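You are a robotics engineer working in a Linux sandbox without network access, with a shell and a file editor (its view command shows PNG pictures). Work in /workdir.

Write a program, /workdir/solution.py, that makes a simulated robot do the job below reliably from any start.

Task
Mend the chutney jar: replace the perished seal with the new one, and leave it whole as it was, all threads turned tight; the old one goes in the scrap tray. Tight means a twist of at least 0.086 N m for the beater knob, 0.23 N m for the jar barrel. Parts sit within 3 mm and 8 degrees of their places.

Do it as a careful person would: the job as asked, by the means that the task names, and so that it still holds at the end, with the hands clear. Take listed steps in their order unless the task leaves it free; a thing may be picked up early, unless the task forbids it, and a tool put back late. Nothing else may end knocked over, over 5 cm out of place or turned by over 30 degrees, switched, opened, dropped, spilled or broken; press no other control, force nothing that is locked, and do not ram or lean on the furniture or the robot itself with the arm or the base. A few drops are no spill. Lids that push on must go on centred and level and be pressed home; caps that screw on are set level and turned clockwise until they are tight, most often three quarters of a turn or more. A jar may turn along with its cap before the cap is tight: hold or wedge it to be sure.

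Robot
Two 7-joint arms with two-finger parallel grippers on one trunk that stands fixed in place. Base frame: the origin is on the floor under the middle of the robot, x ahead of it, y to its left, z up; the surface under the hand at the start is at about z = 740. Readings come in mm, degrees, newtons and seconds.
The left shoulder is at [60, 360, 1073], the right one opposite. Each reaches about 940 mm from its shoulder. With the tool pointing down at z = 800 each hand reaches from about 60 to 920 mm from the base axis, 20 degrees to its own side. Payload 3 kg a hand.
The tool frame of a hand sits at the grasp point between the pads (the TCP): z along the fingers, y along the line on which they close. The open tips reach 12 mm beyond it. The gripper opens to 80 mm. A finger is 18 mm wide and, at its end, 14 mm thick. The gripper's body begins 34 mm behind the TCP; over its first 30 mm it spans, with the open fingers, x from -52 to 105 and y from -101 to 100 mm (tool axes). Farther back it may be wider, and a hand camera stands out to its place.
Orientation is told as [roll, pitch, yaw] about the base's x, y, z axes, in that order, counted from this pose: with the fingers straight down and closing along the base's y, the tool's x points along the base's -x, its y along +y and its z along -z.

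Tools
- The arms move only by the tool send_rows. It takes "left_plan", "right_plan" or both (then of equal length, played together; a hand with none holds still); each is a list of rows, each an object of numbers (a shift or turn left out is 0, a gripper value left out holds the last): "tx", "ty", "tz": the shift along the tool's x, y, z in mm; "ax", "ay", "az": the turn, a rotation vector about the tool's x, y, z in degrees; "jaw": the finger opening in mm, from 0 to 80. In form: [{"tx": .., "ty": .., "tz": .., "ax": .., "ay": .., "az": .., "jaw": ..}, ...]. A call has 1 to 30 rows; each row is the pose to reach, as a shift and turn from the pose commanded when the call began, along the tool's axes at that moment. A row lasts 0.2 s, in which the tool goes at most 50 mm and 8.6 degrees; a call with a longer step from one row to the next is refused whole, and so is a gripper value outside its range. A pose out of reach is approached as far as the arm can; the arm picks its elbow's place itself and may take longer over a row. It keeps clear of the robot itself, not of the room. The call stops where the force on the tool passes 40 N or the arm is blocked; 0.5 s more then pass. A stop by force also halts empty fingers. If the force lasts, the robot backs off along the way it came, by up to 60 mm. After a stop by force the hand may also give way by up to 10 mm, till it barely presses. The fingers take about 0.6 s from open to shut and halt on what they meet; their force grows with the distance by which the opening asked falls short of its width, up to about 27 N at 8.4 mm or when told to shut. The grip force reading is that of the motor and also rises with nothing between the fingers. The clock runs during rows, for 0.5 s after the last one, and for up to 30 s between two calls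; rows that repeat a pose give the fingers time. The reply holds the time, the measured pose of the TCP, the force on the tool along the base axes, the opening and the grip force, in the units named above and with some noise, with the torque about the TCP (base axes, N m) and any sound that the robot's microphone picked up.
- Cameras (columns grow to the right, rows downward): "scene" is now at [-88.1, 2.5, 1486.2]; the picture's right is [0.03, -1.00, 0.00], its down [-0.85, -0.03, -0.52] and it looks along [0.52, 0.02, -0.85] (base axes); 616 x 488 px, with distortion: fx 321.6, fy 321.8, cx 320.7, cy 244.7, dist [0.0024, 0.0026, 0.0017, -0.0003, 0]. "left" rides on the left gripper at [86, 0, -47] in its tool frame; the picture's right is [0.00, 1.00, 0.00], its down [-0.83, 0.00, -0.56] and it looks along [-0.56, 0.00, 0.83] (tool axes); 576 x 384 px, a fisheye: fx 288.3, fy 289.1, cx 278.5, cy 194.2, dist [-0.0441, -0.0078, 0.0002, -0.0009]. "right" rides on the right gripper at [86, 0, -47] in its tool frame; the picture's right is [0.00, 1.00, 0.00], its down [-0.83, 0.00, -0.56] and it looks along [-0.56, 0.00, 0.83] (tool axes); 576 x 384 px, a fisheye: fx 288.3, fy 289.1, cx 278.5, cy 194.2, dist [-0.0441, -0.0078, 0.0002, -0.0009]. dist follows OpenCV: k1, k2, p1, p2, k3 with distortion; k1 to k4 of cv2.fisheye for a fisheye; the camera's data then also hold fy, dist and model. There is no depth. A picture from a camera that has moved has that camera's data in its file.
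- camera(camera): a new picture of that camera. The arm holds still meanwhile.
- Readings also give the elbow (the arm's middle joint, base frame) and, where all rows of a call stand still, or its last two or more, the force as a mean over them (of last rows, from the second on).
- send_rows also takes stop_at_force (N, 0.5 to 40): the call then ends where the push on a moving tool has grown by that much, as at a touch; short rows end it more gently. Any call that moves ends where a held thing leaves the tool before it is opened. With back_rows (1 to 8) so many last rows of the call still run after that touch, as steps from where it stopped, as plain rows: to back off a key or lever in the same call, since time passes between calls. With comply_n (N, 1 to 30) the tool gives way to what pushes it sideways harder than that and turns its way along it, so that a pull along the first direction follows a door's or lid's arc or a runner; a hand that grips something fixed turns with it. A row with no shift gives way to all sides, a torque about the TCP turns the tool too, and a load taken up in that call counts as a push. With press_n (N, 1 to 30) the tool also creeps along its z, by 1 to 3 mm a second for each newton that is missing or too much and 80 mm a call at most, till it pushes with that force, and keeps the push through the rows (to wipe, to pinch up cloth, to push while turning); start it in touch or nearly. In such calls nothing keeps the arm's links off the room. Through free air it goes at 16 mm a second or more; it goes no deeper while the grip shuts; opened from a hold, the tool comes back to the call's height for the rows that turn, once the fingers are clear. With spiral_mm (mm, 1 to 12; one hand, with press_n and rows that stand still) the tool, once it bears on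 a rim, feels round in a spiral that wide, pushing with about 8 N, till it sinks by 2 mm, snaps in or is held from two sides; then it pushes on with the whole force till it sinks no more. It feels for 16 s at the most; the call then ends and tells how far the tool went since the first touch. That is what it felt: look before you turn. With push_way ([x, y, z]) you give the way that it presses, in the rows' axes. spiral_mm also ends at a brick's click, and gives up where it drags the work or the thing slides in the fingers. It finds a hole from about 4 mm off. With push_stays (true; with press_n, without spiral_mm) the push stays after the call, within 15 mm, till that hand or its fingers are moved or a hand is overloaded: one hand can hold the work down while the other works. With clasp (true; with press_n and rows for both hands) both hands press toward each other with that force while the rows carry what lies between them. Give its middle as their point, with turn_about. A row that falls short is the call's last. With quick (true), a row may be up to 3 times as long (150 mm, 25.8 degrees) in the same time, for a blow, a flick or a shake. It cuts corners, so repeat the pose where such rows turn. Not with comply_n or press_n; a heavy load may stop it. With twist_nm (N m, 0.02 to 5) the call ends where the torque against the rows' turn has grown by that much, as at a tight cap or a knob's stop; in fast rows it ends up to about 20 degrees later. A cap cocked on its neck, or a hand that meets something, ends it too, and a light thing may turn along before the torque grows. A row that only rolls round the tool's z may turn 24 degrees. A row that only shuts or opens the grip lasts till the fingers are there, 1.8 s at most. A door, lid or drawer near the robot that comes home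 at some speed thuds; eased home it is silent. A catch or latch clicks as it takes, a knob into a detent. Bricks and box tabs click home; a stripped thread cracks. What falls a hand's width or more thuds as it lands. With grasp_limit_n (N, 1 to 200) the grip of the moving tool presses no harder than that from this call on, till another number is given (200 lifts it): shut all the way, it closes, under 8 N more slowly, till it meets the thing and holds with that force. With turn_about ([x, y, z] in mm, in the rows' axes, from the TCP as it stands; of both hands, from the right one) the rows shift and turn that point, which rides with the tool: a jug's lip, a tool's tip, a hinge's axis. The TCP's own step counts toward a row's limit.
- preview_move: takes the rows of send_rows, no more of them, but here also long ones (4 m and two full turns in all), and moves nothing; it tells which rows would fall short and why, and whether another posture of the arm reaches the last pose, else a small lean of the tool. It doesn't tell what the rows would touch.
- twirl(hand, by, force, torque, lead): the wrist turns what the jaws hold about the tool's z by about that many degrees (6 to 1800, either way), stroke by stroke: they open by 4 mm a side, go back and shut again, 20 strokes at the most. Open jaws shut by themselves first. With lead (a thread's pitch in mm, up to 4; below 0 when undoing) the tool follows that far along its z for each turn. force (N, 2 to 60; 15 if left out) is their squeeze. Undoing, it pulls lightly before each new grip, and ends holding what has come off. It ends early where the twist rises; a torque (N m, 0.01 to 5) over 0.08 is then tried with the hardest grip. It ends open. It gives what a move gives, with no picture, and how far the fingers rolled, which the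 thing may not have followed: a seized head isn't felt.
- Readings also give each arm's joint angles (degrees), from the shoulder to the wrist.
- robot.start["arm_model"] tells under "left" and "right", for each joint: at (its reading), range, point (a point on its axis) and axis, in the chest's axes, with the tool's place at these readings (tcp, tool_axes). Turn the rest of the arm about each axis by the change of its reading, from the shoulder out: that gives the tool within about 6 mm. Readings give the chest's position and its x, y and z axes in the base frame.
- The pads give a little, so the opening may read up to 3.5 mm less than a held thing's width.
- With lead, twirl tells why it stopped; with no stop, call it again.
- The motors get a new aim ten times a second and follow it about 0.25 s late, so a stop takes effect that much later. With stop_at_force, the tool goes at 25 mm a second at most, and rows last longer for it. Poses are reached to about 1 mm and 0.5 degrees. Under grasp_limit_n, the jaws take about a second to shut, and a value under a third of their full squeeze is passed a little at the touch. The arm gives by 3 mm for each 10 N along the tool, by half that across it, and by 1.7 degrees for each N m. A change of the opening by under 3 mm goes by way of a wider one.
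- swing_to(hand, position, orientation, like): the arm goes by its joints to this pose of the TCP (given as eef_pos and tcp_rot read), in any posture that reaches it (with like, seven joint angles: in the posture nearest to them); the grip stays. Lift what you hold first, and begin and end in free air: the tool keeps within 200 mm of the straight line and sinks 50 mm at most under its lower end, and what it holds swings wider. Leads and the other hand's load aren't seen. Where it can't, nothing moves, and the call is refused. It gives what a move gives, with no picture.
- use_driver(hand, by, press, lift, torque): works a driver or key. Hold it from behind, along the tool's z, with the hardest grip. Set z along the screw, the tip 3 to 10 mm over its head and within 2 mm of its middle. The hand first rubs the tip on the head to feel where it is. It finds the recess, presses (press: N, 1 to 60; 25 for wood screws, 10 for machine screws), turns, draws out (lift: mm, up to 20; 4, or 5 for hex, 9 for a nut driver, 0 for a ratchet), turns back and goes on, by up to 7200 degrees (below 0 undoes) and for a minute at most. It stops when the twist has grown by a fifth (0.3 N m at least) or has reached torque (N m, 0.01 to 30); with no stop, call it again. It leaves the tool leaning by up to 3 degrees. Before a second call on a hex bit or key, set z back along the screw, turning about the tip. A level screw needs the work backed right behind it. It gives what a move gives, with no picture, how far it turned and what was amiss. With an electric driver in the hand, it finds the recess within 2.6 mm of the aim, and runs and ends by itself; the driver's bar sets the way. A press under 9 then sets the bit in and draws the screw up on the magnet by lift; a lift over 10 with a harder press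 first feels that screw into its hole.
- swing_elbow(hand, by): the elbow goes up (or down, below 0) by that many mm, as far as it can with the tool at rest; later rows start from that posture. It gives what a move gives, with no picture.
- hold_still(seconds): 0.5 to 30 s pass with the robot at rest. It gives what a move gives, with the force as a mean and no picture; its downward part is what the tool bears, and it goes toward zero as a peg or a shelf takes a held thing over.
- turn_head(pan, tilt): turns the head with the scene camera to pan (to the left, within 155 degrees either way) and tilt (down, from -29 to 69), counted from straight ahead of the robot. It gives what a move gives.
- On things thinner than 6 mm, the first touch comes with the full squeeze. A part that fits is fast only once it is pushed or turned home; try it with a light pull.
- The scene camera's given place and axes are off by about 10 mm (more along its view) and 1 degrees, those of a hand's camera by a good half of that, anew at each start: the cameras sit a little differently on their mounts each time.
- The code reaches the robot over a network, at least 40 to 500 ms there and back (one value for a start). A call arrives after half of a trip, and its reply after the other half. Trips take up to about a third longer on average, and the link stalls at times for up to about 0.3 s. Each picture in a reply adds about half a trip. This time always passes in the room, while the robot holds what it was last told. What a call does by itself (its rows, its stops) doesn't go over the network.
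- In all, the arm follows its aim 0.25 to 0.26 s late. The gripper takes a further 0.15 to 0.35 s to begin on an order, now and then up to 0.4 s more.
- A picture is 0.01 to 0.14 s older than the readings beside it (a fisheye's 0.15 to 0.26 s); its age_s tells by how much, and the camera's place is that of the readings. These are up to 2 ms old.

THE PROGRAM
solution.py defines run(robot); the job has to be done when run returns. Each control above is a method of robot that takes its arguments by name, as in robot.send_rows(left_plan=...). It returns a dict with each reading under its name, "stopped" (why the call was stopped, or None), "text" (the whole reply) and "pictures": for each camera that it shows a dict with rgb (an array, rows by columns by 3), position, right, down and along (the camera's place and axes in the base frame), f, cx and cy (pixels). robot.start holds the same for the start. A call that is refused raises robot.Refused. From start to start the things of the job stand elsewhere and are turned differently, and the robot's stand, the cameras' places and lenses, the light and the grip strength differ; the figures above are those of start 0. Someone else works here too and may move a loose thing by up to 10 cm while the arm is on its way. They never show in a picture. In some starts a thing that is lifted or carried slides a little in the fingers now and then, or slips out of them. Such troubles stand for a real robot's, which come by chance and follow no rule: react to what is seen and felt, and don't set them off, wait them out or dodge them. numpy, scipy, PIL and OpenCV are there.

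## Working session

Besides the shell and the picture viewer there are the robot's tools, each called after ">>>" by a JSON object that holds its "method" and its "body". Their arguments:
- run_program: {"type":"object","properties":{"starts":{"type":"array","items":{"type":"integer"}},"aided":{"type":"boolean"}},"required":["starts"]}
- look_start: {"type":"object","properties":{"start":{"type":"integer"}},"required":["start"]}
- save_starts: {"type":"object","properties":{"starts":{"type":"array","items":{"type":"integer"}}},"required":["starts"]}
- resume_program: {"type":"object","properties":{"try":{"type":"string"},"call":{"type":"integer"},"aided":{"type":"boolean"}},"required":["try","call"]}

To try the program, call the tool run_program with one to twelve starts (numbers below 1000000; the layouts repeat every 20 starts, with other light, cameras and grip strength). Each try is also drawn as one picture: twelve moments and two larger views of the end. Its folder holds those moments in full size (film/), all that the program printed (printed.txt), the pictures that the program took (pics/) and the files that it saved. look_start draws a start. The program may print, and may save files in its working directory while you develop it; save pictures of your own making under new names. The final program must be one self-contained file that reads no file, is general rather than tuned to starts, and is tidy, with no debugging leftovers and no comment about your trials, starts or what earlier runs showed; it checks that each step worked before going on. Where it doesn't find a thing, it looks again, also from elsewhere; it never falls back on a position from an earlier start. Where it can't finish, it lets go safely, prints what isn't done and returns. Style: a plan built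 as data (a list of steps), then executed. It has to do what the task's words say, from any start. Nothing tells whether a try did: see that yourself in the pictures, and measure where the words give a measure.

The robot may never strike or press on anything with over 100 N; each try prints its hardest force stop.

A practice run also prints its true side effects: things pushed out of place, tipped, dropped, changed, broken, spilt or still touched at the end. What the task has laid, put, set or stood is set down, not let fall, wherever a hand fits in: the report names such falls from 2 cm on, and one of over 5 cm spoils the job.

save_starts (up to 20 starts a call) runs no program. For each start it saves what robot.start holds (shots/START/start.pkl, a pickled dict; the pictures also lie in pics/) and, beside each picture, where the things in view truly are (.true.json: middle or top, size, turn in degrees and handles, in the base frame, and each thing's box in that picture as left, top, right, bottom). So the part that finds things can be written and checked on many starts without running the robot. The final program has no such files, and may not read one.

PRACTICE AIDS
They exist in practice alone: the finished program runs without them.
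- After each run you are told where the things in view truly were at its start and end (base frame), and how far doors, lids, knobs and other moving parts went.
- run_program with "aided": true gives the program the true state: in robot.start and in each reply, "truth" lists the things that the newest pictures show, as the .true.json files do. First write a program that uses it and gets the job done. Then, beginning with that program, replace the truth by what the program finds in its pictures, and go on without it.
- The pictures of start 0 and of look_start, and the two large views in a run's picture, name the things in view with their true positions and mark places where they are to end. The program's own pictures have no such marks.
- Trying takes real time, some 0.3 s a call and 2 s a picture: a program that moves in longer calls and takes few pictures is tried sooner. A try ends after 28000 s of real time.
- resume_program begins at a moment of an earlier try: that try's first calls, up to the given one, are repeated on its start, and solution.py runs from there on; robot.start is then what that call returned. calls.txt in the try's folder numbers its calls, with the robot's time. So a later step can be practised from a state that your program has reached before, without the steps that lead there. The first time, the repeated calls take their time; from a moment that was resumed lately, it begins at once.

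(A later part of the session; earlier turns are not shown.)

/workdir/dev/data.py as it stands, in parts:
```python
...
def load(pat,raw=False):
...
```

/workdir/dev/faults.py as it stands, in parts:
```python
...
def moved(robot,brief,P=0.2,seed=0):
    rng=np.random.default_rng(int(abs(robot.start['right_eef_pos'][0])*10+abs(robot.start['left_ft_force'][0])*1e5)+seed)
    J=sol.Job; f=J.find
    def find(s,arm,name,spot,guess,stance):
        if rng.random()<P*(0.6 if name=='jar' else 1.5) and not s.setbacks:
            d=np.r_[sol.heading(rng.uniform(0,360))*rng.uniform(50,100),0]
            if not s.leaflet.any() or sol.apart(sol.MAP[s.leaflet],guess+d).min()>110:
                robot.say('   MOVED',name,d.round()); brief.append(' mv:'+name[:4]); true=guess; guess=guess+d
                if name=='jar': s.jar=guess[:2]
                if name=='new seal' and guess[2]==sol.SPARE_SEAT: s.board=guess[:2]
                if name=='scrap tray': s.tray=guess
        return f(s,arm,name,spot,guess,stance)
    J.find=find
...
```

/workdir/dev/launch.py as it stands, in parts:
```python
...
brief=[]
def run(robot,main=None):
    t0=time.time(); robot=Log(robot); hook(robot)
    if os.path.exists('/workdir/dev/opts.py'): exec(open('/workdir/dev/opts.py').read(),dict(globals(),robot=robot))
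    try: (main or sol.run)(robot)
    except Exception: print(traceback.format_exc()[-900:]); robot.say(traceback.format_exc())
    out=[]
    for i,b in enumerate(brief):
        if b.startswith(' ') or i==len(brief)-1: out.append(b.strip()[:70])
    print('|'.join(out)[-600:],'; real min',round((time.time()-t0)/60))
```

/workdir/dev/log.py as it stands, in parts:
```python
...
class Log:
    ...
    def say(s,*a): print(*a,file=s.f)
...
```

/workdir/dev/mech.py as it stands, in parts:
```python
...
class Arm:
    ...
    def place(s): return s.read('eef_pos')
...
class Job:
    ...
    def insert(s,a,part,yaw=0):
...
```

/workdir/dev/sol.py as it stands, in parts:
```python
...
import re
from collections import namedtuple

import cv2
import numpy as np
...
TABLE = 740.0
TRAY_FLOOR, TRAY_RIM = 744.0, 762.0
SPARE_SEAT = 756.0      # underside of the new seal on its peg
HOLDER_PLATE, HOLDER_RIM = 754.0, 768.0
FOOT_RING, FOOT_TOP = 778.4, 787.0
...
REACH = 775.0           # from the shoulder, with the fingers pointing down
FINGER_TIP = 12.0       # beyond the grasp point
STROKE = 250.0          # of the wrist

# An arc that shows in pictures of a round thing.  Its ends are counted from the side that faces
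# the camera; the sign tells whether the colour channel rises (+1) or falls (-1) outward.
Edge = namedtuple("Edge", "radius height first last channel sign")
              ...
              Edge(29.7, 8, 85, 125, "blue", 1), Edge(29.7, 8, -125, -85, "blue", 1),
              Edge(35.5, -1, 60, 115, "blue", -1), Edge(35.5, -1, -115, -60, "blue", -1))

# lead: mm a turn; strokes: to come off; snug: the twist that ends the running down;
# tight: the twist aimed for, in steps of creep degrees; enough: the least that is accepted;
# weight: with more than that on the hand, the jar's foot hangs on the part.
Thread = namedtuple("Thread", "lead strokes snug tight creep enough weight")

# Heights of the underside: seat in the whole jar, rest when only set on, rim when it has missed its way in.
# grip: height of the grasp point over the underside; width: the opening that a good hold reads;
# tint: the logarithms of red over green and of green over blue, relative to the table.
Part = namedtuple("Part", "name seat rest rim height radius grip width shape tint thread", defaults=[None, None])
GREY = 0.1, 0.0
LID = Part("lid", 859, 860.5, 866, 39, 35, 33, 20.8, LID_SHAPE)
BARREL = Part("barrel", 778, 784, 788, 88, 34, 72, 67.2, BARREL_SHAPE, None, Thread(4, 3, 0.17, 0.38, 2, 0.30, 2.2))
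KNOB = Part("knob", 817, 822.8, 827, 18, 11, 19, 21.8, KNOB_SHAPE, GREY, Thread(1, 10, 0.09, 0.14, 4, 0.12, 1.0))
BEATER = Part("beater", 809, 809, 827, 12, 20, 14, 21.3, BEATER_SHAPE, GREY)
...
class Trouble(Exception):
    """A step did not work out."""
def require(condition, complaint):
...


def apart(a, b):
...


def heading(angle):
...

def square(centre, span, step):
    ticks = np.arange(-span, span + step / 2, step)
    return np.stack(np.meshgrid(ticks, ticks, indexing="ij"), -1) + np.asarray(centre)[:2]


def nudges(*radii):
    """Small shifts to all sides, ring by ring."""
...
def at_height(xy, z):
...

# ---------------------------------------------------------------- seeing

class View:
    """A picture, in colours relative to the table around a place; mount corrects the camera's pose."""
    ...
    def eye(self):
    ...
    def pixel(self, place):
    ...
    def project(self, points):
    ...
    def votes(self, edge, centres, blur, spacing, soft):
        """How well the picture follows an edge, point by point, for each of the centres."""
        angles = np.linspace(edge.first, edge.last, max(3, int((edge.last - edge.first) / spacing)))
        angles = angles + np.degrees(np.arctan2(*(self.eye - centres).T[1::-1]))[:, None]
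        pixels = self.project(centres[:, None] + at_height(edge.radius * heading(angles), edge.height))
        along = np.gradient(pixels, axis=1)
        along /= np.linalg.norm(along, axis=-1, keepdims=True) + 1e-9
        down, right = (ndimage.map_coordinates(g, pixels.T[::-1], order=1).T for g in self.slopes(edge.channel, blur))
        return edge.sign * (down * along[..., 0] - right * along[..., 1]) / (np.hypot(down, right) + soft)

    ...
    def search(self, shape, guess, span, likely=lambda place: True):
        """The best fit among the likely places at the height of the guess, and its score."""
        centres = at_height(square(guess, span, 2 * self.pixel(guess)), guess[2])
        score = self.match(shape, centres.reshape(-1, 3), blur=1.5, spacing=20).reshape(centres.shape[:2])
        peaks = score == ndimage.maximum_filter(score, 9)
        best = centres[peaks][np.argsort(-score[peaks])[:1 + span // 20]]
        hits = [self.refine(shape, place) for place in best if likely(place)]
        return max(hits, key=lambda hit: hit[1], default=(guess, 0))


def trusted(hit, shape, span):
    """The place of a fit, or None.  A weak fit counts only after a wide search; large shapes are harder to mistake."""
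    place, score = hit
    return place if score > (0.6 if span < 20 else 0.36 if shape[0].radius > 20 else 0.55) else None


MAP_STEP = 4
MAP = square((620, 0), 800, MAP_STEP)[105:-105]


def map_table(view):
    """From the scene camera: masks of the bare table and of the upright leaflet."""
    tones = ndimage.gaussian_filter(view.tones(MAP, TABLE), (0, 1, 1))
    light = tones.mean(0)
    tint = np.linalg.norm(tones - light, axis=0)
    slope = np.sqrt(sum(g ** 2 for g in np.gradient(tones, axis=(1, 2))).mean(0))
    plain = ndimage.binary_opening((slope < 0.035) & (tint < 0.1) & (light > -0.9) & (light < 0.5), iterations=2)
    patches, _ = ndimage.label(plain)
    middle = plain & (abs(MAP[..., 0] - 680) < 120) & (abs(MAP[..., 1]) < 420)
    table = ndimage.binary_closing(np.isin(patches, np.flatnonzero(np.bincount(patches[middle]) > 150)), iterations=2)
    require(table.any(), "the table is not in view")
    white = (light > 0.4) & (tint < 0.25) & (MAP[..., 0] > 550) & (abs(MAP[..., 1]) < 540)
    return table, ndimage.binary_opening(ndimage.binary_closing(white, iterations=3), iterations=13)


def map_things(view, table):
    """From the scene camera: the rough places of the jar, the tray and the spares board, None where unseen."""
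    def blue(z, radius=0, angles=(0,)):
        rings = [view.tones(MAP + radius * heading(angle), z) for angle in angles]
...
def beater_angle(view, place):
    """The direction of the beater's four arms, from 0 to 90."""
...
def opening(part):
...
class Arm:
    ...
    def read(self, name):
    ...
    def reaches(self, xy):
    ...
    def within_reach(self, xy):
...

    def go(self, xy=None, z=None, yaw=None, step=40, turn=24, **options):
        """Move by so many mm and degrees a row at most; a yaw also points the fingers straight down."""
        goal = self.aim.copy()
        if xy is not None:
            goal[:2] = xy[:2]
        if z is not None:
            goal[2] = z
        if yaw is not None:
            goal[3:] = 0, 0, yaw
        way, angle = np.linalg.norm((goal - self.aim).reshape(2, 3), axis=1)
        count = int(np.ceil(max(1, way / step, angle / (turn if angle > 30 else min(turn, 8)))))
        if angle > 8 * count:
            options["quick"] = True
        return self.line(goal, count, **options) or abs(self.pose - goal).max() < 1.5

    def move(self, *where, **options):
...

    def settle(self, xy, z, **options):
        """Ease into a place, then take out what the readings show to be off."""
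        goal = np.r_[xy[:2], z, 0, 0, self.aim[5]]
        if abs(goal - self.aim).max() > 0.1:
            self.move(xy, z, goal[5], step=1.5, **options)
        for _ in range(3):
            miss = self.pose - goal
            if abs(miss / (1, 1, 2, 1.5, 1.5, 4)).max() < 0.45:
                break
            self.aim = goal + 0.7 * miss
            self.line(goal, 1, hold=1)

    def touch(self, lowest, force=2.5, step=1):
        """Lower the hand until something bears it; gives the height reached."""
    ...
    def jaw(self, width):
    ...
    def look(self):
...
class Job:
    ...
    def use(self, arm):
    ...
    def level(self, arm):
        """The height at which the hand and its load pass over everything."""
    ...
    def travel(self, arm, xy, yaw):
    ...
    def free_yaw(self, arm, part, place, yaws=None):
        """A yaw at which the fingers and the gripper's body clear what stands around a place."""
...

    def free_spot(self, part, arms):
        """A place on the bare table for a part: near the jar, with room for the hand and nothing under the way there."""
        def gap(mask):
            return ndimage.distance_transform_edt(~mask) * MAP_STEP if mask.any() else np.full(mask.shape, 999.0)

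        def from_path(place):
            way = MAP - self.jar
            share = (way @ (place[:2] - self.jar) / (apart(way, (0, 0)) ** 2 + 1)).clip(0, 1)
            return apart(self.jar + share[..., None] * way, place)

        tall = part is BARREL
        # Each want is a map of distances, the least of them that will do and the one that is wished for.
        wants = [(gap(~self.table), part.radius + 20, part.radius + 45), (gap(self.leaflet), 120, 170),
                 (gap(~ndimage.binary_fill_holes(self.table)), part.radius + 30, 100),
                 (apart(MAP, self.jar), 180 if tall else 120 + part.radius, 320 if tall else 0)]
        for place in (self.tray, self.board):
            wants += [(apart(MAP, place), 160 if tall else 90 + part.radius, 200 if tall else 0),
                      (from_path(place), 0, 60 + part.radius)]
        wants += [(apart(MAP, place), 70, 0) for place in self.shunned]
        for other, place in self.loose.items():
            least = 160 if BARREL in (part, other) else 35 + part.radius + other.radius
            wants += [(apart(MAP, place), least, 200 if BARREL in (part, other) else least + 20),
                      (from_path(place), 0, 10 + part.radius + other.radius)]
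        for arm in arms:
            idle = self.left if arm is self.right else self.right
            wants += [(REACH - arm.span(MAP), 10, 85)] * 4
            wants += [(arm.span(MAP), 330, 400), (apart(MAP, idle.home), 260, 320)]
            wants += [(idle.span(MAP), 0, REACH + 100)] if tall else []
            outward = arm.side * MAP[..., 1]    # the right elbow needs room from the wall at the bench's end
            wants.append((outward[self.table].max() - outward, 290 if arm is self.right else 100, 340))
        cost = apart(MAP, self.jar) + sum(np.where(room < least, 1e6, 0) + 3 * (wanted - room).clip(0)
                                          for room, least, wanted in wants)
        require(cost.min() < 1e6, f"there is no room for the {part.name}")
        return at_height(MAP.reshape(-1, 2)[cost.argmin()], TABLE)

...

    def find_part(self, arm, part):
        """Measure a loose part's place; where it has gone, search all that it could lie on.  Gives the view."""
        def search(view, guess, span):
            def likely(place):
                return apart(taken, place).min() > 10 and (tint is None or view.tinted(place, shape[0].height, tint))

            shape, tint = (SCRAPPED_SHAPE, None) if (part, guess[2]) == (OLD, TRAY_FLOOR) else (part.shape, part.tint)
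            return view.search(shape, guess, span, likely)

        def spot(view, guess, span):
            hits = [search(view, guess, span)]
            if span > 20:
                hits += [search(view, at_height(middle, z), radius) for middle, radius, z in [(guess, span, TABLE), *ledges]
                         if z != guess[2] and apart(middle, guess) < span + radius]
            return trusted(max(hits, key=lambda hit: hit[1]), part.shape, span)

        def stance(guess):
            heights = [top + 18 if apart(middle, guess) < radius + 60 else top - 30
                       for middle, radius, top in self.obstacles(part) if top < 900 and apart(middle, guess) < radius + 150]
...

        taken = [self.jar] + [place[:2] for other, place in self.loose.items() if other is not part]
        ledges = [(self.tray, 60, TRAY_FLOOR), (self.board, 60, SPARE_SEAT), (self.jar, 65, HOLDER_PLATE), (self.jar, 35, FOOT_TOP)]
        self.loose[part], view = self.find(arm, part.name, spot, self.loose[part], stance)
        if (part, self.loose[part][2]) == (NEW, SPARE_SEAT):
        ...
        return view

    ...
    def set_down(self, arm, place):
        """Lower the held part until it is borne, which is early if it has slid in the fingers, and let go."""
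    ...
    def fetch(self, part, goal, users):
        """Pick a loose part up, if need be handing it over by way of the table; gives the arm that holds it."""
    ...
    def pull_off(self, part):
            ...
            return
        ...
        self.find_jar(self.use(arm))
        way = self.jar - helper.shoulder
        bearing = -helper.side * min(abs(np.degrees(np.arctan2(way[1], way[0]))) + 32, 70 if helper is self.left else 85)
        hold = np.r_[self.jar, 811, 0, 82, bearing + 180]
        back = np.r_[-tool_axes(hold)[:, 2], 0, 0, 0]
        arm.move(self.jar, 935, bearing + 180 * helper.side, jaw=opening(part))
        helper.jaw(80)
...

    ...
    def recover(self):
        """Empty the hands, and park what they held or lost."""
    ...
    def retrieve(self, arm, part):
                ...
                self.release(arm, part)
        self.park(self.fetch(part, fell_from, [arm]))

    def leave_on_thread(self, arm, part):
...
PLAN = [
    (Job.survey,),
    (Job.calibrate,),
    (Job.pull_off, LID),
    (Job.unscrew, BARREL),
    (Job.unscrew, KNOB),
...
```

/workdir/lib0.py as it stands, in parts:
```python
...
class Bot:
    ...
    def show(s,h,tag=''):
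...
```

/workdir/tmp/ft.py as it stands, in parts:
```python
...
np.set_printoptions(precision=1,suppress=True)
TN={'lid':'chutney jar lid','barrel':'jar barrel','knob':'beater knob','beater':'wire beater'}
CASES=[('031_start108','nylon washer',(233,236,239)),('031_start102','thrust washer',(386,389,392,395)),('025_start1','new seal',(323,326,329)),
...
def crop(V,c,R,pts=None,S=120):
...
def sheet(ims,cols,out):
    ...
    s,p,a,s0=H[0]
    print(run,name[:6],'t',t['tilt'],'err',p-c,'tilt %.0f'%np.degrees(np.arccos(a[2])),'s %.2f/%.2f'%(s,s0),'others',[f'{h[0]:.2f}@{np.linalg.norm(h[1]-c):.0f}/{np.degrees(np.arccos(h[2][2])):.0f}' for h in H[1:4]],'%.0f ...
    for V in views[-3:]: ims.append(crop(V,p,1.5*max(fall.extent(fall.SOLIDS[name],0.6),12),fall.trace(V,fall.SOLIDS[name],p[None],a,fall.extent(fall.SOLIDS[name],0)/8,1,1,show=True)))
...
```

```bash
cd /workdir && rm -rf runs/033_* && cp dev/sol.py dev/sol_v5.py && python3 - <<'E'
s=open('dev/sol.py').read()
def rep(a,b,n=1):
    global s
    assert s.count(a)>=1,a
    assert n==0 or s.count(a)==n,(a,s.count(a))
    s=s.replace(a,b)
rep("from collections import namedtuple\n","from collections import namedtuple\nfrom functools import lru_cache\n")
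rep('''    Edge(35.5, -1, 60, 115, "blue", -1), Edge(35.5, -1, -115, -60, "blue", -1))
''','''    Edge(35.5, -1, 60, 115, "blue", -1), Edge(35.5, -1, -115, -60, "blue", -1))


def bored(radius, height):
    return (radius, -height / 2, height / 2), (3.27, -height / 2, height / 2)


# To find them lying any way up, the parts as cylinders: radius, from and to, counted from the middle of the first.
SOLIDS = {"lid": ((35.2, -2.3, 2.3), (31, -8.8, -2.3), (10.4, 17, 30.2)), "barrel": ((34, -44, 44), (34, -44, -28)),
          "knob": ((10.8, -6.1, 6.3), (7.2, -11.4, -6.1), (3, -11.4, -6.1)), "beater": bored(8.7, 8),
          "thrust washer": bored(11.4, 6), "nylon washer": bored(13.3, 6),
          "perished seal": bored(9.5, 9), "new seal": bored(9.5, 9)}
''')
rep('''def square(centre''','''def bearing(way):
    return np.degrees(np.arctan2(way[..., 1], way[..., 0]))


def unit(way):
    return way / (np.linalg.norm(way, axis=-1, keepdims=True) + 1e-9)


def leaning(tilt, toward):
    """A direction that is so far off the vertical."""
    return np.r_[np.sin(np.radians(tilt)) * heading(toward), np.cos(np.radians(tilt))]


def square(centre''')
rep('''# ---------------------------------------------------------------- seeing
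''','''def depth(solid, axis):
    """How far a solid reaches below its middle."""
    return max(radius * np.hypot(*axis[:2]) - end * axis[2] for radius, *ends in solid for end in ends)


@lru_cache(None)
def wire_frame(solid, fineness):
    """Points on the rims and flanks of a solid that is seen from +x, and the steps from each to the next."""
    points, steps = [], []
    for radius, low, high in solid:
        count = max(6, int(fineness * radius / solid[0][0]))
        angles = (np.arange(count) + 0.5) * 360 / count
        points += [at_height(radius * heading(angles), end) for end in (low, high)]
        steps += [at_height(2 * np.pi * radius / count * heading(angles + 90), 0)] * 2
        count = max(1, int(fineness * (high - low) / solid[0][0] / 6))
        points += [(0, side, z) for side in (-radius, radius) for z in low + (np.arange(count) + 0.5) * (high - low) / count]
        steps += [(0, 0, (high - low) / count)] * 2 * count
    return np.vstack(points), np.vstack(steps)


# ---------------------------------------------------------------- seeing
''')
rep("np.degrees(np.arctan2(*(self.eye - centres).T[1::-1]))[:, None]","bearing(self.eye - centres)[:, None]")
rep('''        return max(hits, key=lambda hit: hit[1], default=(guess, 0))

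''','''        return max(hits, key=lambda hit: hit[1], default=(guess, 0))

    def grain(self, points, blur):
        """How the edges run at some points: complex numbers with twice the angle of the slope, of size 1 at most."""
        if blur not in self.gradients:
            down, right = np.gradient(cv2.GaussianBlur(self.rgb, (0, 0), blur), axis=(0, 1))
            shade = cv2.GaussianBlur(self.rgb.mean(-1), (0, 0), 4).clip(0.3, 1.5)
            slope = (right + 1j * down) * 2.5 * np.hypot(blur, 1) / shade[..., None]
            size = np.sqrt((abs(slope) ** 2).mean(-1)) + 1e-6
            grain = (slope ** 2).mean(-1) / size / (size + 0.25)
            self.gradients[blur] = np.float32(np.stack([grain.real, grain.imag], -1))
        return cv2.remap(self.gradients[blur], np.float32(self.project(points)), None, cv2.INTER_LINEAR) @ (1, 1j)

    def trace(self, solid, centres, axis, fineness, blur):
        """For a solid at each of the centres, the length of its edges that the picture shows, and that it should show."""
        ray = self.eye - centres
        near = unit(ray - np.outer(ray @ axis, axis))
        frame = np.stack([near, np.cross(axis, near), np.broadcast_to(axis, near.shape)], 1)
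        points, steps = wire_frame(solid, fineness)
        sight = unit((frame @ ray[..., None]).swapaxes(1, 2) - points) + 1e-6
        length = np.linalg.norm(np.cross(steps, sight), axis=-1)
        closest = -(points * sight)[..., :2].sum(-1) / apart(sight, (0, 0)) ** 2
        for radius, low, high in solid:
            a, b = ((end - points[:, 2]) / sight[..., 2] for end in (low + 0.3, high - 0.3))
            enters, leaves = np.minimum(a, b).clip(0), np.maximum(a, b)
            length *= (leaves < 0) | (apart(points, -closest.clip(enters, leaves)[..., None] * sight) > 0.96 * radius)
        points = centres[:, None] + points @ frame
        along = np.angle((self.project(points + 0.01 * steps @ frame) - self.project(points)) @ (1, 1j))
        return -((self.grain(points, blur) * np.exp(-2j * along)).real * length).sum(1), length.sum(1)

''')
rep('''MAP_STEP = 4
''','''def agreement(views, *tracing):
    shown, due = np.sum([view.trace(*tracing) for view in views], 0)
    return shown / due


def fit_pose(views, solid, centre, axis):
    """The best fit of a solid near a pose: its score, its middle and its axis."""
    def pose(x):
        return (centre + x[:3])[None], unit(axis + x[3:] @ across / solid[0][0])

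    across, x = np.linalg.svd([axis])[2][1:], np.zeros(5)
    for blur in (2, 0.8):
        fit = minimize(lambda x: -agreement(views, solid, *pose(x), 32, blur)[0], x, method="Nelder-Mead",
                       options=dict(initial_simplex=x + blur * np.eye(6, 5), xatol=0.1, fatol=1e-3))
        x = fit.x
    return -fit.fun, pose(x)[0][0], pose(x)[1]


def sight_fallen(views, part, floors, taken):
    """The best fit of a part that lies any way up on one of the floors (middle, radius, height), away from taken places."""
    solid = SOLIDS[part.name]
    step, hits = max(2, solid[0][0] / 7), []
    blur = round(0.55 * step / views[0].pixel(at_height(floors[0][0], TABLE)), 1)
    places = []
    for middle, radius, z in floors:
        grid = at_height(square(middle, radius, step), z)
        busy = np.mean([abs(view.grain(grid + (0, 0, solid[0][0] / 2), blur)) for view in views], 0)
        places.append(grid[(ndimage.uniform_filter(busy, int(2 * solid[0][0] / step)) > 0.2) & (apart(grid, middle) <= radius)
                           & (apart(grid[..., None, :], taken).min(-1) > 12)])
    places = np.vstack(places)[:30000]
    for tilt in (0, 45, 90, 135, 180) if len(places) else ():
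        for toward in range(0, 360, 30) if tilt % 180 else [0]:
            axis = leaning(tilt, toward)
            centres = places + (0, 0, depth(solid, axis))
            scores = agreement(views, solid, centres, axis, 12, blur)
            hits.append((scores.max(), centres[scores.argmax()], axis))
    hits = [fit_pose(views, solid, *hit[1:]) for hit in sorted(hits, key=lambda hit: -hit[0])[:8]]
    return max(hits, key=lambda hit: hit[0], default=(0, None, None))


MAP_STEP = 4
''')
# the arm can pitch
rep('''    def go(self, xy=None, z=None, yaw=None, step=40, turn=24, **options):
        """Move by so many mm and degrees a row at most; a yaw also points the fingers straight down."""''','''    def go(self, xy=None, z=None, yaw=None, pitch=0, step=40, turn=24, **options):
        """Move by so many mm and degrees a row at most; a yaw also points the fingers down, or by pitch off that."""''')
rep("goal[3:] = 0, 0, yaw","goal[3:] = 0, pitch, yaw")
rep('''    def settle(self, xy, z, **options):''','''    def settle(self, xy, z, pitch=0, **options):''')
rep('''        goal = np.r_[xy[:2], z, 0, 0, self.aim[5]]''','''        goal = np.r_[xy[:2], z, 0, pitch, self.aim[5]]''')
rep('''self.move(xy, z, goal[5], step=1.5''','''self.move(xy, z, goal[5], pitch, step=1.5''')
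rep('''        way = self.jar - helper.shoulder
        bearing = -helper.side * min(abs(np.degrees(np.arctan2(way[1], way[0]))) + 32, 70 if helper is self.left else 85)
        hold = np.r_[self.jar, 811, 0, 82, bearing + 180]''','''        toward = -helper.side * min(abs(bearing(self.jar - helper.shoulder)) + 32, 70 if helper is self.left else 85)
        hold = np.r_[self.jar, 811, 0, 82, toward + 180]''')
rep("935, bearing + 180 * helper.side","935, toward + 180 * helper.side")
rep('''    def free_spot(self, part, arms):
        """A place on the bare table for a part: near the jar, with room for the hand and nothing under the way there."""''','''    def free_spot(self, part, arms, roomy=False):
        """A place on the bare table for a part: near the jar, with room for the hand and nothing under the way there."""''')
rep("        tall = part is BARREL\n","        tall = part is BARREL or roomy\n")
rep('''        for other, place in self.loose.items():
            least = 160 if BARREL in (part, other) else 35 + part.radius + other.radius
''','''        for other, place in self.loose.items():
            if other is part:
                continue
            least = 160 if BARREL in (part, other) else (115 if roomy else 35 + part.radius) + other.radius
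''')
rep('''        ledges = [(self.tray, 60, TRAY_FLOOR), (self.board, 60, SPARE_SEAT), (self.jar, 65, HOLDER_PLATE), (self.jar, 35, FOOT_TOP)]
''','')
rep('''                hits += [search(view, at_height(middle, z), radius) for middle, radius, z in [(guess, span, TABLE), *ledges]
                         if z != guess[2] and apart(middle, guess) < span + radius]''','''                hits += [search(view, at_height(middle, z), radius) for middle, radius, z in self.floors(guess, span) if z != guess[2]]''')
rep('''        taken = [self.jar] + [place[:2] for other, place in self.loose.items() if other is not part]
''','''        taken = self.taken(part)
''')
rep('''    def find_part(self, arm, part):''','''    def floors(self, around, span):
        """What a part could lie on near a place: middle, radius and height."""
        ledges = [(self.tray, 60, TRAY_FLOOR), (self.board, 60, SPARE_SEAT), (self.jar, 65, HOLDER_PLATE), (self.jar, 35, FOOT_TOP)]
        return [(around, span, TABLE)] + [ledge for ledge in ledges if apart(ledge[0], around) < span + ledge[1]]

    def taken(self, but):
        return [self.jar] + [place[:2] for part, place in self.loose.items() if part is not but]

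    def find_part(self, arm, part):''')
rep('''        self.park(self.fetch(part, fell_from, [arm]))
''','''        self.set_upright(arm, part)
        self.park(self.fetch(part, self.loose[part], [arm]))

    def inspect(self, arm, part, xy, z, span):
        """Look at a place from three sides; gives the best fit of a part there, and the views."""
        views = []
        for yaw in (-50, 40, 130):
            arm.move(z=max(arm.aim[2], self.level(arm)), jaw=80)
            if self.use(arm).go(arm.within_reach(xy), max(z, self.level(arm)), -arm.side * yaw, hold=3):
                views.append(arm.look())
        require(len(views) > 1, f"the {arm.hand} hand cannot look for the {part.name}")
        return *sight_fallen(views, part, self.floors(xy, span), self.taken(part)), views

    def find_fallen(self, arm, part):
        """Search the table ever farther from where a part was; gives an arm that reaches it, its middle, its axis and a view."""
        stations = [self.loose[part][:2] + shift for shift in [0, *nudges(170, 300)]]
        for station in stations:
            if not any(arm.span(station) < REACH + 60 for arm in self.arms) or apart(MAP[self.table], station).min() > 20 \\
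                    or self.leaflet.any() and apart(MAP[self.leaflet], station).min() < 110:
                continue
            score, centre, span = 1, station, 120
            for z in (890, 0):
                arm = arm if arm.reaches(centre) else min(self.arms, key=lambda arm: arm.span(centre))
                score, centre, axis, views = self.inspect(arm, part, centre, z, span)
                if score < 0.3:
                    break
                span = 16
            else:
                if part is not KNOB and part.radius < 30:
                    axis = axis * np.sign(axis[2]) * (-1 if part is BEATER and centre[2] > TABLE + 6 else 1)
                return arm, centre, axis, views[1]
        raise Trouble(f"the {part.name} is nowhere to be seen")

    def set_upright(self, arm, part):
        """Find a fallen part; one that is not upright is taken to where there is room, and turned there."""
        spot = None
        for _ in range(6):
            arm, centre, axis, view = self.find_fallen(arm, part)
            tilt, self.loose[part] = np.degrees(np.arccos(axis[2])), at_height(centre, TABLE)
            if tilt < 14 and centre[2] < TABLE + depth(SOLIDS[part.name], axis) + 2.5:
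                return
            require(arm.span(centre) < REACH + 25, f"the {part.name} is out of reach")
            if spot is None or apart(centre, spot) > 30:
                spot, turn = self.free_spot(part, [arm], roomy=True), 0
            else:
                turn = min(tilt, 90)
            side_on = bearing(spot[:2] - arm.shoulder) - 90 * arm.side
            if part is BEATER and abs(axis[2]) > 0.7:
                across, others = beater_angle(view, centre - (0, 0, 4)) + 45, (0, 90)
            elif abs(axis[2]) > 0.95:
                across, others = side_on, (0, 45, 90, 135)
            else:
                across, others = bearing(axis), (0, 90) if abs(axis[2]) < 0.3 and part.radius < 20 else (0,)
            yaws = [across + other + 180 * half for other in others for half in range(-3, 3)]
            if turn:
                yaw = min(yaws if tilt > 150 else yaws[:6], key=lambda yaw: abs(yaw - side_on))
                sense = -1 if axis[:2] @ heading(yaw) > 0 else 1
                self.shift(arm, part, centre, axis, yaw, sense * turn, spot, yaw)
            else:
                yaw = self.free_yaw(arm, part, centre - (0, 0, part.grip - 5), [yaw for yaw in yaws if abs(yaw + 40 * arm.side) < 125])
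                self.shift(arm, part, centre, axis, yaw, 0, spot, yaw + (side_on - across + 90) % 180 - 90)
        raise Trouble(f"the {part.name} cannot be set upright")

    def shift(self, arm, part, centre, axis, yaw, turn, spot, last_yaw):
        """Take a fallen part by its widest piece and lay it down at a spot, turned about the fingers' line of closing."""
        solid, back = SOLIDS[part.name], leaning(-turn / 2, yaw)
        hold = centre + axis * np.sign(round(axis @ back)) * max(solid[0][2] - 10, 0) + back * (9 if turn else 5.5)
        lowest = TABLE + (15.7 if turn else 13.5)
        hold[2] = max(hold[2], lowest)
        high = TABLE + np.linalg.norm(hold - centre) + np.hypot(part.radius, part.height / 2) + 15
        self.travel(arm, hold, yaw)
        arm.move(hold, yaw=yaw, pitch=-turn / 2, turn=8, jaw=min(80, 2 * part.radius + 14))
        arm.move(z=hold[2] + 6, step=5, stop_at_force=5)
        arm.settle(hold, hold[2], -turn / 2, stop_at_force=5)
        require(arm.jaw(0) > 3, f"the fingers missed the {part.name}")
        arm.go(z=high if turn else self.level(arm) + hold[2] - lowest, step=5, stop_at_force=8)
        arm.go(spot, yaw=last_yaw, pitch=turn / 2, step=20, turn=8)
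        tipped = Rotation.from_rotvec(np.r_[turn * heading(yaw + 90), 0], degrees=True)
        rest = max(TABLE + depth(solid, tipped.apply(axis)) + tipped.apply(hold - centre)[2], lowest)
        if arm.go(z=rest + 8, step=5, stop_at_force=5):
            arm.touch(max(rest - 4, lowest))
        arm.jaw(min(80, 2 * part.radius + 20))
        self.loose[part] = at_height(arm.pose, TABLE)
        arm.move(z=self.level(arm) + 10, step=15)
        arm.move(yaw=arm.aim[5], turn=8)
''')
open('dev/sol.py','w').write(s)
E
cat > dev/topple.py <<'E'
# harness only: topples each part after it is parked, then lets the program recover it
import sol, numpy as np, traceback
TN={'lid':'chutney jar lid','barrel':'jar barrel','knob':'beater knob','beater':'wire beater'}
def install(robot,brief,only=None,seed=0,lean=0.35):
    rng=np.random.default_rng(int(abs(robot.start['right_eef_pos'][0])*10+abs(robot.start['left_ft_force'][0])*1e5)+seed)
    J=sol.Job; park0=J.park; insp=J.inspect; st=dict(busy=False,done=set())
    def truth(part): t=robot.truth[TN.get(part.name,part.name)]; return np.array(t['centre']),t['tilt']
    def inspect(job,arm,part,xy,z,span):
        robot.tag=('far_' if span>50 else 'near_')+part.name.split()[0]
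        r=insp(job,arm,part,xy,z,span); c,t=truth(part)
        robot.say('   INSPECT',part.name,span,'score %.2f'%r[0],*([r[1],'tilt %.0f'%np.degrees(np.arccos(r[2][2])),'toward %.0f'%sol.bearing(r[2])] if r[1] is not None else []),'true',c,t)
        st.setdefault('seq',[]).append(t)
        return r
    J.inspect=inspect
    def park(job,arm,users=()):
        part=arm.holds
        if st['busy'] or part in st['done'] or only and part.name not in only: return park0(job,arm,users)
        st['busy']=True; st['done'].add(part); st['seq']=[]
        try:
            small=part.radius<30
            if small and rng.random()<lean:
                b=sol.bearing(job.free_spot(part,{arm})[:2]-job.jar); yaw=(b+180+40*arm.side)%360-180-40*arm.side
                yaw=np.clip(yaw,-40*arm.side-120,-40*arm.side+120)
                job.travel(arm,job.jar+rng.uniform(62,85)*sol.heading(b),yaw); arm.go(yaw=yaw,pitch=rng.uniform(30,55),turn=8)
                arm.go(z=800,step=5,stop_at_force=3); arm.jaw(sol.opening(part)); arm.go(z=880,step=15); arm.go(yaw=yaw,turn=8)
                job.loose[part]=sol.at_height(arm.pose,740)
            else:
                spot=job.free_spot(part,[arm],roomy=True); job.set_down(arm,spot)
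                yaw=sol.bearing(spot[:2]-arm.shoulder)-90*arm.side+rng.uniform(-25,25)
                solid=sol.SOLIDS[part.name]; axis=np.array([0,0,1.]); centre=job.loose[part]+(0,0,sol.depth(solid,axis))
                if part is sol.BEATER:
                    a=sol.beater_angle(job.find_part(arm,part),job.loose[part])+45; yaw=yaw+(a-yaw+45)%90-45
                sense=rng.choice([-1,1])
                job.shift(arm,part,centre,axis,yaw,sense*90,spot,yaw)
                if part in (sol.LID,sol.BEATER) or part in (sol.KNOB,sol.BARREL) and rng.random()<0.35:
                    pass
            robot.say('   TOPPLED',part.name)
            job.loose[part]=job.loose[part]+np.r_[rng.uniform(-60,60,2),0]
            for k in range(3):
                try:
                    job.setbacks=2*k
                    job.set_upright(arm,part); park0(job,job.fetch(part,job.loose[part],[arm])); break
                except sol.Trouble as e:
                    robot.say('>>>   ',e); st['seq'].append(str(e)[-14:]); job.recover()
            job.setbacks=0
            robot.tag='x'; arm.go(z=max(arm.aim[2],830),hold=2); arm.look()
            seq=[x for i,x in enumerate(st['seq']) if i==0 or x!=st['seq'][i-1]]
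            brief.append(f"  {part.name[:3]}{seq}>{truth(part)[1]}".replace(', ',',').replace("'",''))
        finally: st['busy']=False
    J.park=park
    sol.PLAN[8:]=[(J.lift_off,sol.OLD)]
    sol.ATTEMPTS=2
E
cat > dev/opts.py <<'E'
import topple
topple.install(robot,brief,lean=0)
E
sed -i 's/print(traceback.format_exc()\[-900:\])/print(traceback.format_exc()[-260:])/; s/b.strip()\[:70\]/b.strip()[:90]/' dev/launch.py
python3 -c "
import sys; sys.path.insert(0,'dev'); import sol, topple"
```

```text
(no output)
```

>>> {"method": "run_program", "body": {"starts": [5], "aided": true}}

```text
start 5: the program ran to its end; ended at 696 s after 346 calls; force stops 0; side effects: pressed on wallx- with the arm or base; picture: runs/034_start5/film.png
truly, at the start (base frame, mm): jar holder middle [641.0, -42.0, 754.0], turned -89.0 degrees; jar foot middle [636.0, -42.0, 790.0], turned -89.0 degrees; new seal middle [638.0, 229.0, 760.0], turned -114.0 degrees; jar barrel middle [641.0, -42.0, 822.0], turned -89.0 degrees; chutney jar lid middle [641.0, -42.0, 879.0], turned -89.0 degrees; scrap top [648.0, -307.0, 744.0], turned -87.0 degrees; chutney jar leaflet middle [840.0, 234.0, 873.0], turned -85.0 degrees; spares board middle [638.0, 229.0, 751.0], turned -114.0 degrees; scrap tray middle [648.0, -307.0, 751.0], turned -87.0 degrees
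truly, at the end (base frame, mm): jar holder middle [641.0, -42.0, 754.0], turned -89.0 degrees; jar foot middle [637.0, -44.0, 790.0], turned -89.0 degrees; new seal middle [638.0, 229.0, 760.0], turned -114.0 degrees; nylon washer middle [459.0, -44.0, 743.0], turned -90.0 degrees; thrust washer middle [760.0, -183.0, 743.0], turned -60.0 degrees; wire beater middle [502.0, -177.0, 746.0], turned -133.0 degrees; beater knob middle [526.0, 93.0, 749.0], turned 2.0 degrees; jar barrel middle [813.0, -398.0, 784.0], turned 93.0 degrees; chutney jar lid middle [451.0, -451.0, 760.0], turned 147.0 degrees; perished seal middle [456.0, 204.0, 744.0], turned -89.0 degrees; scrap top [648.0, -307.0, 744.0], turned -87.0 degrees; scrap tray middle [648.0, -307.0, 751.0], turned -87.0 degrees
the right hand did not get through: stopped in row 2 (right hand): the arm was blocked; th|the right hand did not get through: out of reach|kno[180]>180|the right hand did not get through: stopped in row 4 (right hand): the arm was blocked; th|the right hand did not get through: stopped in row 19 (right hand): the force on the tool |the right hand did not get through: stopped in row 19 (right hand): the force on the tool |the right hand did not get through: stopped in row 19 (right hand): the force on the tool |The jar is mended. ; real min 12
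```

```bash
cd /workdir && grep -E "STOP|REACH|>>>|SPOT|INSPECT|TOPPLED|heard" runs/034_start5/log.txt | grep -v "stop_: 2.5" | sed 's/ t [0-9.]* p / /; s/ Tz -\?0.0[0-9]*//; s/the force on the tool passed.*), *//; s/the right hand did not get through: stopped in//' | cut -c1-190 | head -50; python3 tmp/park.py 2>&1 | tail -3; head -30 tmp/park.py
```

```text
>>> survey
>>> calibrate
>>> pull off the lid
40  r  [641.9,-43.0,903.9] r [-0.1,0.1,113.1] F [-0.2,-0.5,-1.2] w 20.6 26.9 e [299,-316,1292] heard=pop j [0,35,33,100,-24,51,-70]
   SPOT lid [ 504. -384.  740.]
62  r  [502.3,-369.2,808.9] r [-0.1,-38.0,64.6] F [-3.7,-6.7,-3.6] w 68.0 26.9 e [171,-586,1284] STOP row 12 the arm was blocked (forearm on something outside) j [-81,42,63,152,13,6,-103] ri
63  r {stop_: 5} [500.2,-367.8,807.5] r [-1.1,-38.0,65.7] F [0.7,0.5,0.8] w 68.0 27.1 e [168,-582,1279] STOP row 3 the arm was blocked (forearm on something outside) j [-81,42,63,152,13,5,-1
64  r  [498.6,-368.0,806.8] r [-1.4,-37.7,66.2] F [-0.1,0.4,-0.4] w 80.0 0.1 e [173,-584,1280] STOP row 1 the arm was blocked (forearm on something outside) j [-81,42,63,152,12,5,-104] right
65  r  [498.3,-367.9,806.7] r [-1.5,-37.6,66.3] F [-0.5,0.0,0.1] w 80.0 0.0 e [169,-584,1284] STOP row 2 the arm was blocked j [-81,42,63,152,12,5,-104] right forearm leant on something,up t
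>>>    row 2 (right hand): the arm was blocked; the commanded pose is now the measured one
68  r  [498.0,-367.0,807.1] r [-1.4,-37.7,66.3] F [0.6,0.7,0.3] w 80.0 0.1 e [169,-584,1284] STOP row 2 the arm was blocked (forearm on something outside) j [-81,42,63,153,12,5,-104] right f
69  r  [497.7,-366.3,808.1] r [-1.4,-37.7,66.2] F [-0.5,-0.4,0.2] w 80.0 0.1 e [169,-583,1285] STOP row 2 the arm was blocked j [-81,42,63,153,12,5,-103] right forearm leant on something,up 
>>> unscrew the barrel
   SPOT barrel [ 804. -344.  740.]
108  r  [805.2,-338.6,868.7] r [-0.1,39.4,70.7] F [-0.2,-0.7,0.8] w 79.8 0.1 e [378,-295,1059] j [9,78,6,25,-40,99,-58] REACH
>>>   the right hand did not get through: out of reach
111  r  [804.5,-336.2,868.9] r [-0.1,39.4,70.7] F [-0.5,-0.6,-1.4] w 79.8 0.0 e [381,-296,1056] j [10,78,7,24,-40,100,-58] REACH
>>> unscrew the knob
   SPOT knob [ 504. -200.  740.]
197  r {stop_: 5} [503.8,-199.4,772.9] r [0.2,-44.9,115.1] F [-2.7,0.7,1.9] w 22.0 27.0 e [279,-574,1191] STOP row 3  j [-57,60,57,131,-17,37,-105]
   TOPPLED knob
   INSPECT knob 120 score 0.55 [ 506.74 -213.33  745.79] tilt 20 toward 115 true [ 507. -212.  749.] 180
   INSPECT knob 16 score 0.52 [ 507.53 -212.82  747.1 ] tilt 3 toward -114 true [ 507. -212.  749.] 180
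   SPOT knob [524.  92. 740.]
>>> lift off the beater
   SPOT beater [ 504. -200.  740.]
263  r  [502.8,-196.3,789.9] r [0.2,-38.2,92.5] F [-0.1,0.6,-0.1] w 16.9 27.3 e [254,-591,1192] STOP row 12 the arm was blocked (forearm on something outside) j [-63,60,58,141,-43,18,-66] ri
267  r  [502.0,-195.5,793.8] r [0.2,-38.2,92.5] F [0.2,-0.3,-0.4] w 60.1 0.0 e [252,-594,1197] STOP row 4 the arm was blocked j [-64,60,59,141,-43,18,-66] right forearm leant on something,up
>>>    row 4 (right hand): the arm was blocked; the commanded pose is now the measured one
270  r  [500.1,-194.4,795.1] r [0.1,-38.3,92.9] F [0.0,0.5,0.5] w 80.1 0.0 e [255,-585,1211] STOP row 2 the arm was blocked (forearm on something outside) j [-62,57,59,142,-36,17,-71] right 
>>> lift off the thrust washer
   SPOT thrust washer [ 760. -184.  740.]
293  r {stop_: 5} [762.2,-188.1,772.3] r [0.0,-44.7,110.2] F [-0.6,0.1,-0.1] w 38.0 0.0 e [378,-427,1098] STOP row 19  j [-22,75,44,64,-1,65,-110]
>>>    row 19 (right hand): the force on the tool changed by as much as was asked; the commanded pose now lies on the row's line, as far along as the tool got
>>> lift off the nylon washer
   SPOT nylon washer [460. -44. 740.]
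318  r {stop_: 5} [464.9,-47.3,772.6] r [-0.2,-44.9,142.1] F [0.1,0.9,1.3] w 41.6 0.0 e [344,-415,1222] STOP row 19  j [-22,53,48,119,1,47,-122]
>>>    row 19 (right hand): the force on the tool changed by as much as was asked; the commanded pose now lies on the row's line, as far along as the tool got
>>> lift off the perished seal
   SPOT perished seal [456. 204. 740.]
341  r {stop_: 5} [462.6,200.3,772.7] r [-0.1,-44.9,148.3] F [-0.6,-0.2,0.2] w 33.6 0.0 e [369,-257,1103] STOP row 19  j [7,76,54,80,-13,57,-103]
>>>    row 19 (right hand): the force on the tool changed by as much as was asked; the commanded pose now lies on the row's line, as far along as the tool got
>>> The jar is mended.
17 l  lid 155 bar 420 kno 132/306 bea 141/443 thr 138/518 nyl 201/530 per 144/378
18 r  lid 156 bar 344 kno 142/205 bea 181/283 thr 132/414 nyl 134/259
19 r  lid 179 bar 392 kno 176/537 bea 238/303 thr 149/470 nyl 145/328
import sys; sys.path.insert(0,'/workdir/dev')
import pickle,glob,json,numpy as np,cv2
from sol import *
import sol
class R: pass
tiles=[]
for n in range(20):
    st=pickle.load(open(f'/workdir/shots/{n}/start.pkl','rb')); r=R(); r.start=st
    f=sorted(glob.glob(f'/workdir/runs/0*_start{n}/003_.pkl'))
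    pic=pickle.load(open(f[-1],'rb'))['pic'] if f else st['pictures']['scene']
    if pic['rgb'].shape[1]!=616: pic=st['pictures']['scene']; f=[]
    j=Job(r); v=View(pic,(640,0)); j.table,j.leaflet=map_table(v); jar,tray,board=map_things(v,j.table)
    if jar is None or tray is None or board is None: print(n,'unseen'); continue
    j.jar,j.tray,j.board=jar,at_height(tray,TRAY_FLOOR),board
    if j.right.span(jar)>max(750,j.left.span(jar)): j.arms=[j.left,j.right]
    j.loose[NEW]=at_height(board,SPARE_SEAT); a=j.arms[0]; out=[]
    img=np.zeros(MAP.shape[:2]+(3,),np.uint8); img[j.table]=90; img[j.leaflet]=255; img[(a.span(MAP)<REACH)&j.table]=130
    def draw(p,r,c): cv2.circle(img,tuple(int(x) for x in ((p[:2]-MAP[0,0])/MAP_STEP)[::-1]),int(r/MAP_STEP),c,-1)
    draw(jar,64,(255,100,0)); draw(tray,55,(0,0,255)); draw(board,50,(0,160,200))
    for p in (LID,BARREL,KNOB,BEATER,BRASS,NYLON,OLD,NEW):
        j.on_jar.pop(p,None); users={a}
        if p is OLD:
            if a.reaches(tray): continue
            users=set(j.arms)
        if p is NEW:
            j.loose.pop(OLD,None)
            if any(x.reaches(board) and x.reaches(jar) for x in j.arms): continue
            users=set(j.arms); del j.loose[NEW]
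        try: s=j.free_spot(p,users)
        except Trouble as e: out.append(str(e)); continue
```

View /workdir/runs/034_start5/film.png

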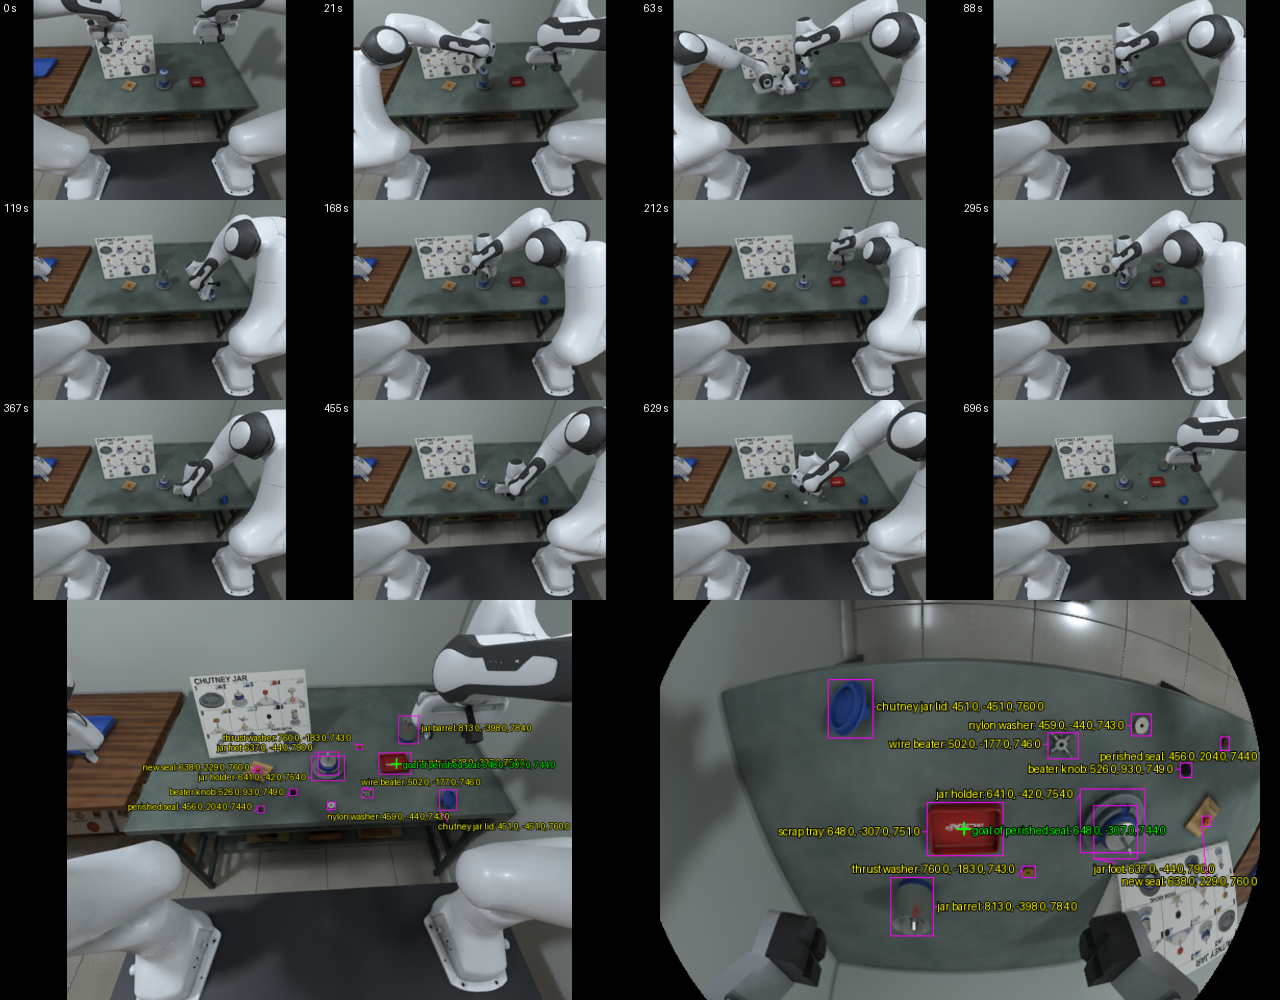

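```bash
cd /workdir && python3 - <<'E'
s=open('dev/sol.py').read()
def rep(a,b,n=1):
    global s
    assert s.count(a)==n,(a,s.count(a))
    s=s.replace(a,b)
rep('''STROKE = 250.0          # of the wrist
''','''STROKE = 250.0          # of the wrist
PITCHES = -30.0, 50.0   # between these the hand and its camera clear the table
''')
rep('''            wants += [(REACH - arm.span(MAP), 10, 85)] * 4
            wants += [(arm.span(MAP), 330, 400), (apart(MAP, idle.home), 260, 320)]
            wants += [(idle.span(MAP), 0, REACH + 100)] if tall else []
''','''            wants += [(REACH - arm.span(MAP), 170 if roomy else 10, 85)] * 4
            wants += [(arm.span(MAP), 330, 480 if roomy else 400), (apart(MAP, idle.home), 260, 320)]
            wants += [(idle.span(MAP), 0, REACH + 100)] if part is BARREL else []
''')
rep("180 if tall else 120 + part.radius, 320 if tall else 0)]","180 if tall else 120 + part.radius, 320 if part is BARREL else 0)]")
rep('''                turn = min(tilt, 90)
            side_on = bearing(spot[:2] - arm.shoulder) - 90 * arm.side
''','''                turn = min(tilt / np.ptp(PITCHES), 1)
            side_on = bearing(spot[:2] - arm.shoulder)
''')
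rep('''                sense = -1 if axis[:2] @ heading(yaw) > 0 else 1
                self.shift(arm, part, centre, axis, yaw, sense * turn, spot, yaw)''','''                sense = -1 if axis[:2] @ heading(yaw) > 0 else 1
                self.shift(arm, part, centre, axis, spot, (yaw, yaw), turn * np.array(PITCHES[::sense]))''')
rep("self.shift(arm, part, centre, axis, yaw, 0, spot, yaw + (side_on - across + 90) % 180 - 90)","self.shift(arm, part, centre, axis, spot, (yaw, yaw + (side_on - across + 90) % 180 - 90), (0, 0))")
rep('''    def shift(self, arm, part, centre, axis, yaw, turn, spot, last_yaw):''','''    def shift(self, arm, part, centre, axis, spot, yaws, pitches):''')
rep('''        solid, back = SOLIDS[part.name], leaning(-turn / 2, yaw)
''','''        yaw, turn = yaws[0], pitches[1] - pitches[0]
        solid, back = SOLIDS[part.name], leaning(pitches[0], yaw)
''')
rep("arm.move(hold, yaw=yaw, pitch=-turn / 2,","arm.move(hold, yaw=yaw, pitch=pitches[0],")
rep("arm.settle(hold, hold[2], -turn / 2,","arm.settle(hold, hold[2], pitches[0],")
rep("arm.go(spot, yaw=last_yaw, pitch=turn / 2,","arm.go(spot, yaw=yaws[1], pitch=pitches[1],")
open('dev/sol.py','w').write(s)
s=open('dev/topple.py').read()
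rep("-90*arm.side+rng","+rng")
rep("job.shift(arm,part,centre,axis,yaw,sense*90,spot,yaw)","job.shift(arm,part,centre,axis,spot,(yaw,yaw),sol.PITCHES[::sense])")
open('dev/topple.py','w').write(s)
s=open('tmp/park.py').read()
E
sed -n 30,50p tmp/park.py; cat > tmp/kn.py <<'E'
import sys; sys.path.insert(0,'tmp'); sys.path.insert(0,'dev')
from ft import *
ims=[]
for f in sorted(glob.glob('runs/034_start5/*near_knob.pkl'))+sorted(glob.glob('runs/034_start5/*_knob.pkl'))[-1:]+glob.glob('runs/026_start8/224*')+glob.glob('runs/026_start15/528*')+glob.glob('runs/031_start124/*_knob.pkl')[:1]+glob.glob('runs/031_start133/*_knob.pkl')[:1]:
    d=pickle.load(open(f,'rb')); c=np.array(d['all']['beater knob']['centre']); V=sol.View(d['pic'],c,d['mount'])
    im=crop(V,c,19,S=180); ims.append(np.clip((im/255.)**0.6*300,0,255).astype(np.uint8))
sheet(ims,8,'tmp/a.png')
E
python3 tmp/kn.py
```

```text
        except Trouble as e: out.append(str(e)); continue
        j.loose[p]=s; draw(s,p.radius,{LID:(255,200,0),BARREL:(255,0,255),OLD:(0,0,0),NEW:(0,100,255)}.get(p,(0,255,0)))
        out.append(f'{p.name[:3]} {apart(s,jar):.0f}'+(f'/{apart(s,j.loose[BARREL]):.0f}' if BARREL in j.loose and p is not BARREL else ''))
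    print(n,a.hand[0],'' if f else '*',' '.join(out))
    t=cv2.resize(img[::-1,::-1],None,fx=0.75,fy=0.75); t=np.ascontiguousarray(t); cv2.putText(t,str(n),(5,20),0,0.6,(255,255,255)); tiles.append(t)
while len(tiles)%5: tiles.append(tiles[0]*0)
cv2.imwrite('/workdir/tmp/park.png',np.vstack([np.hstack(tiles[i:i+5]) for i in range(0,len(tiles),5)]))
```

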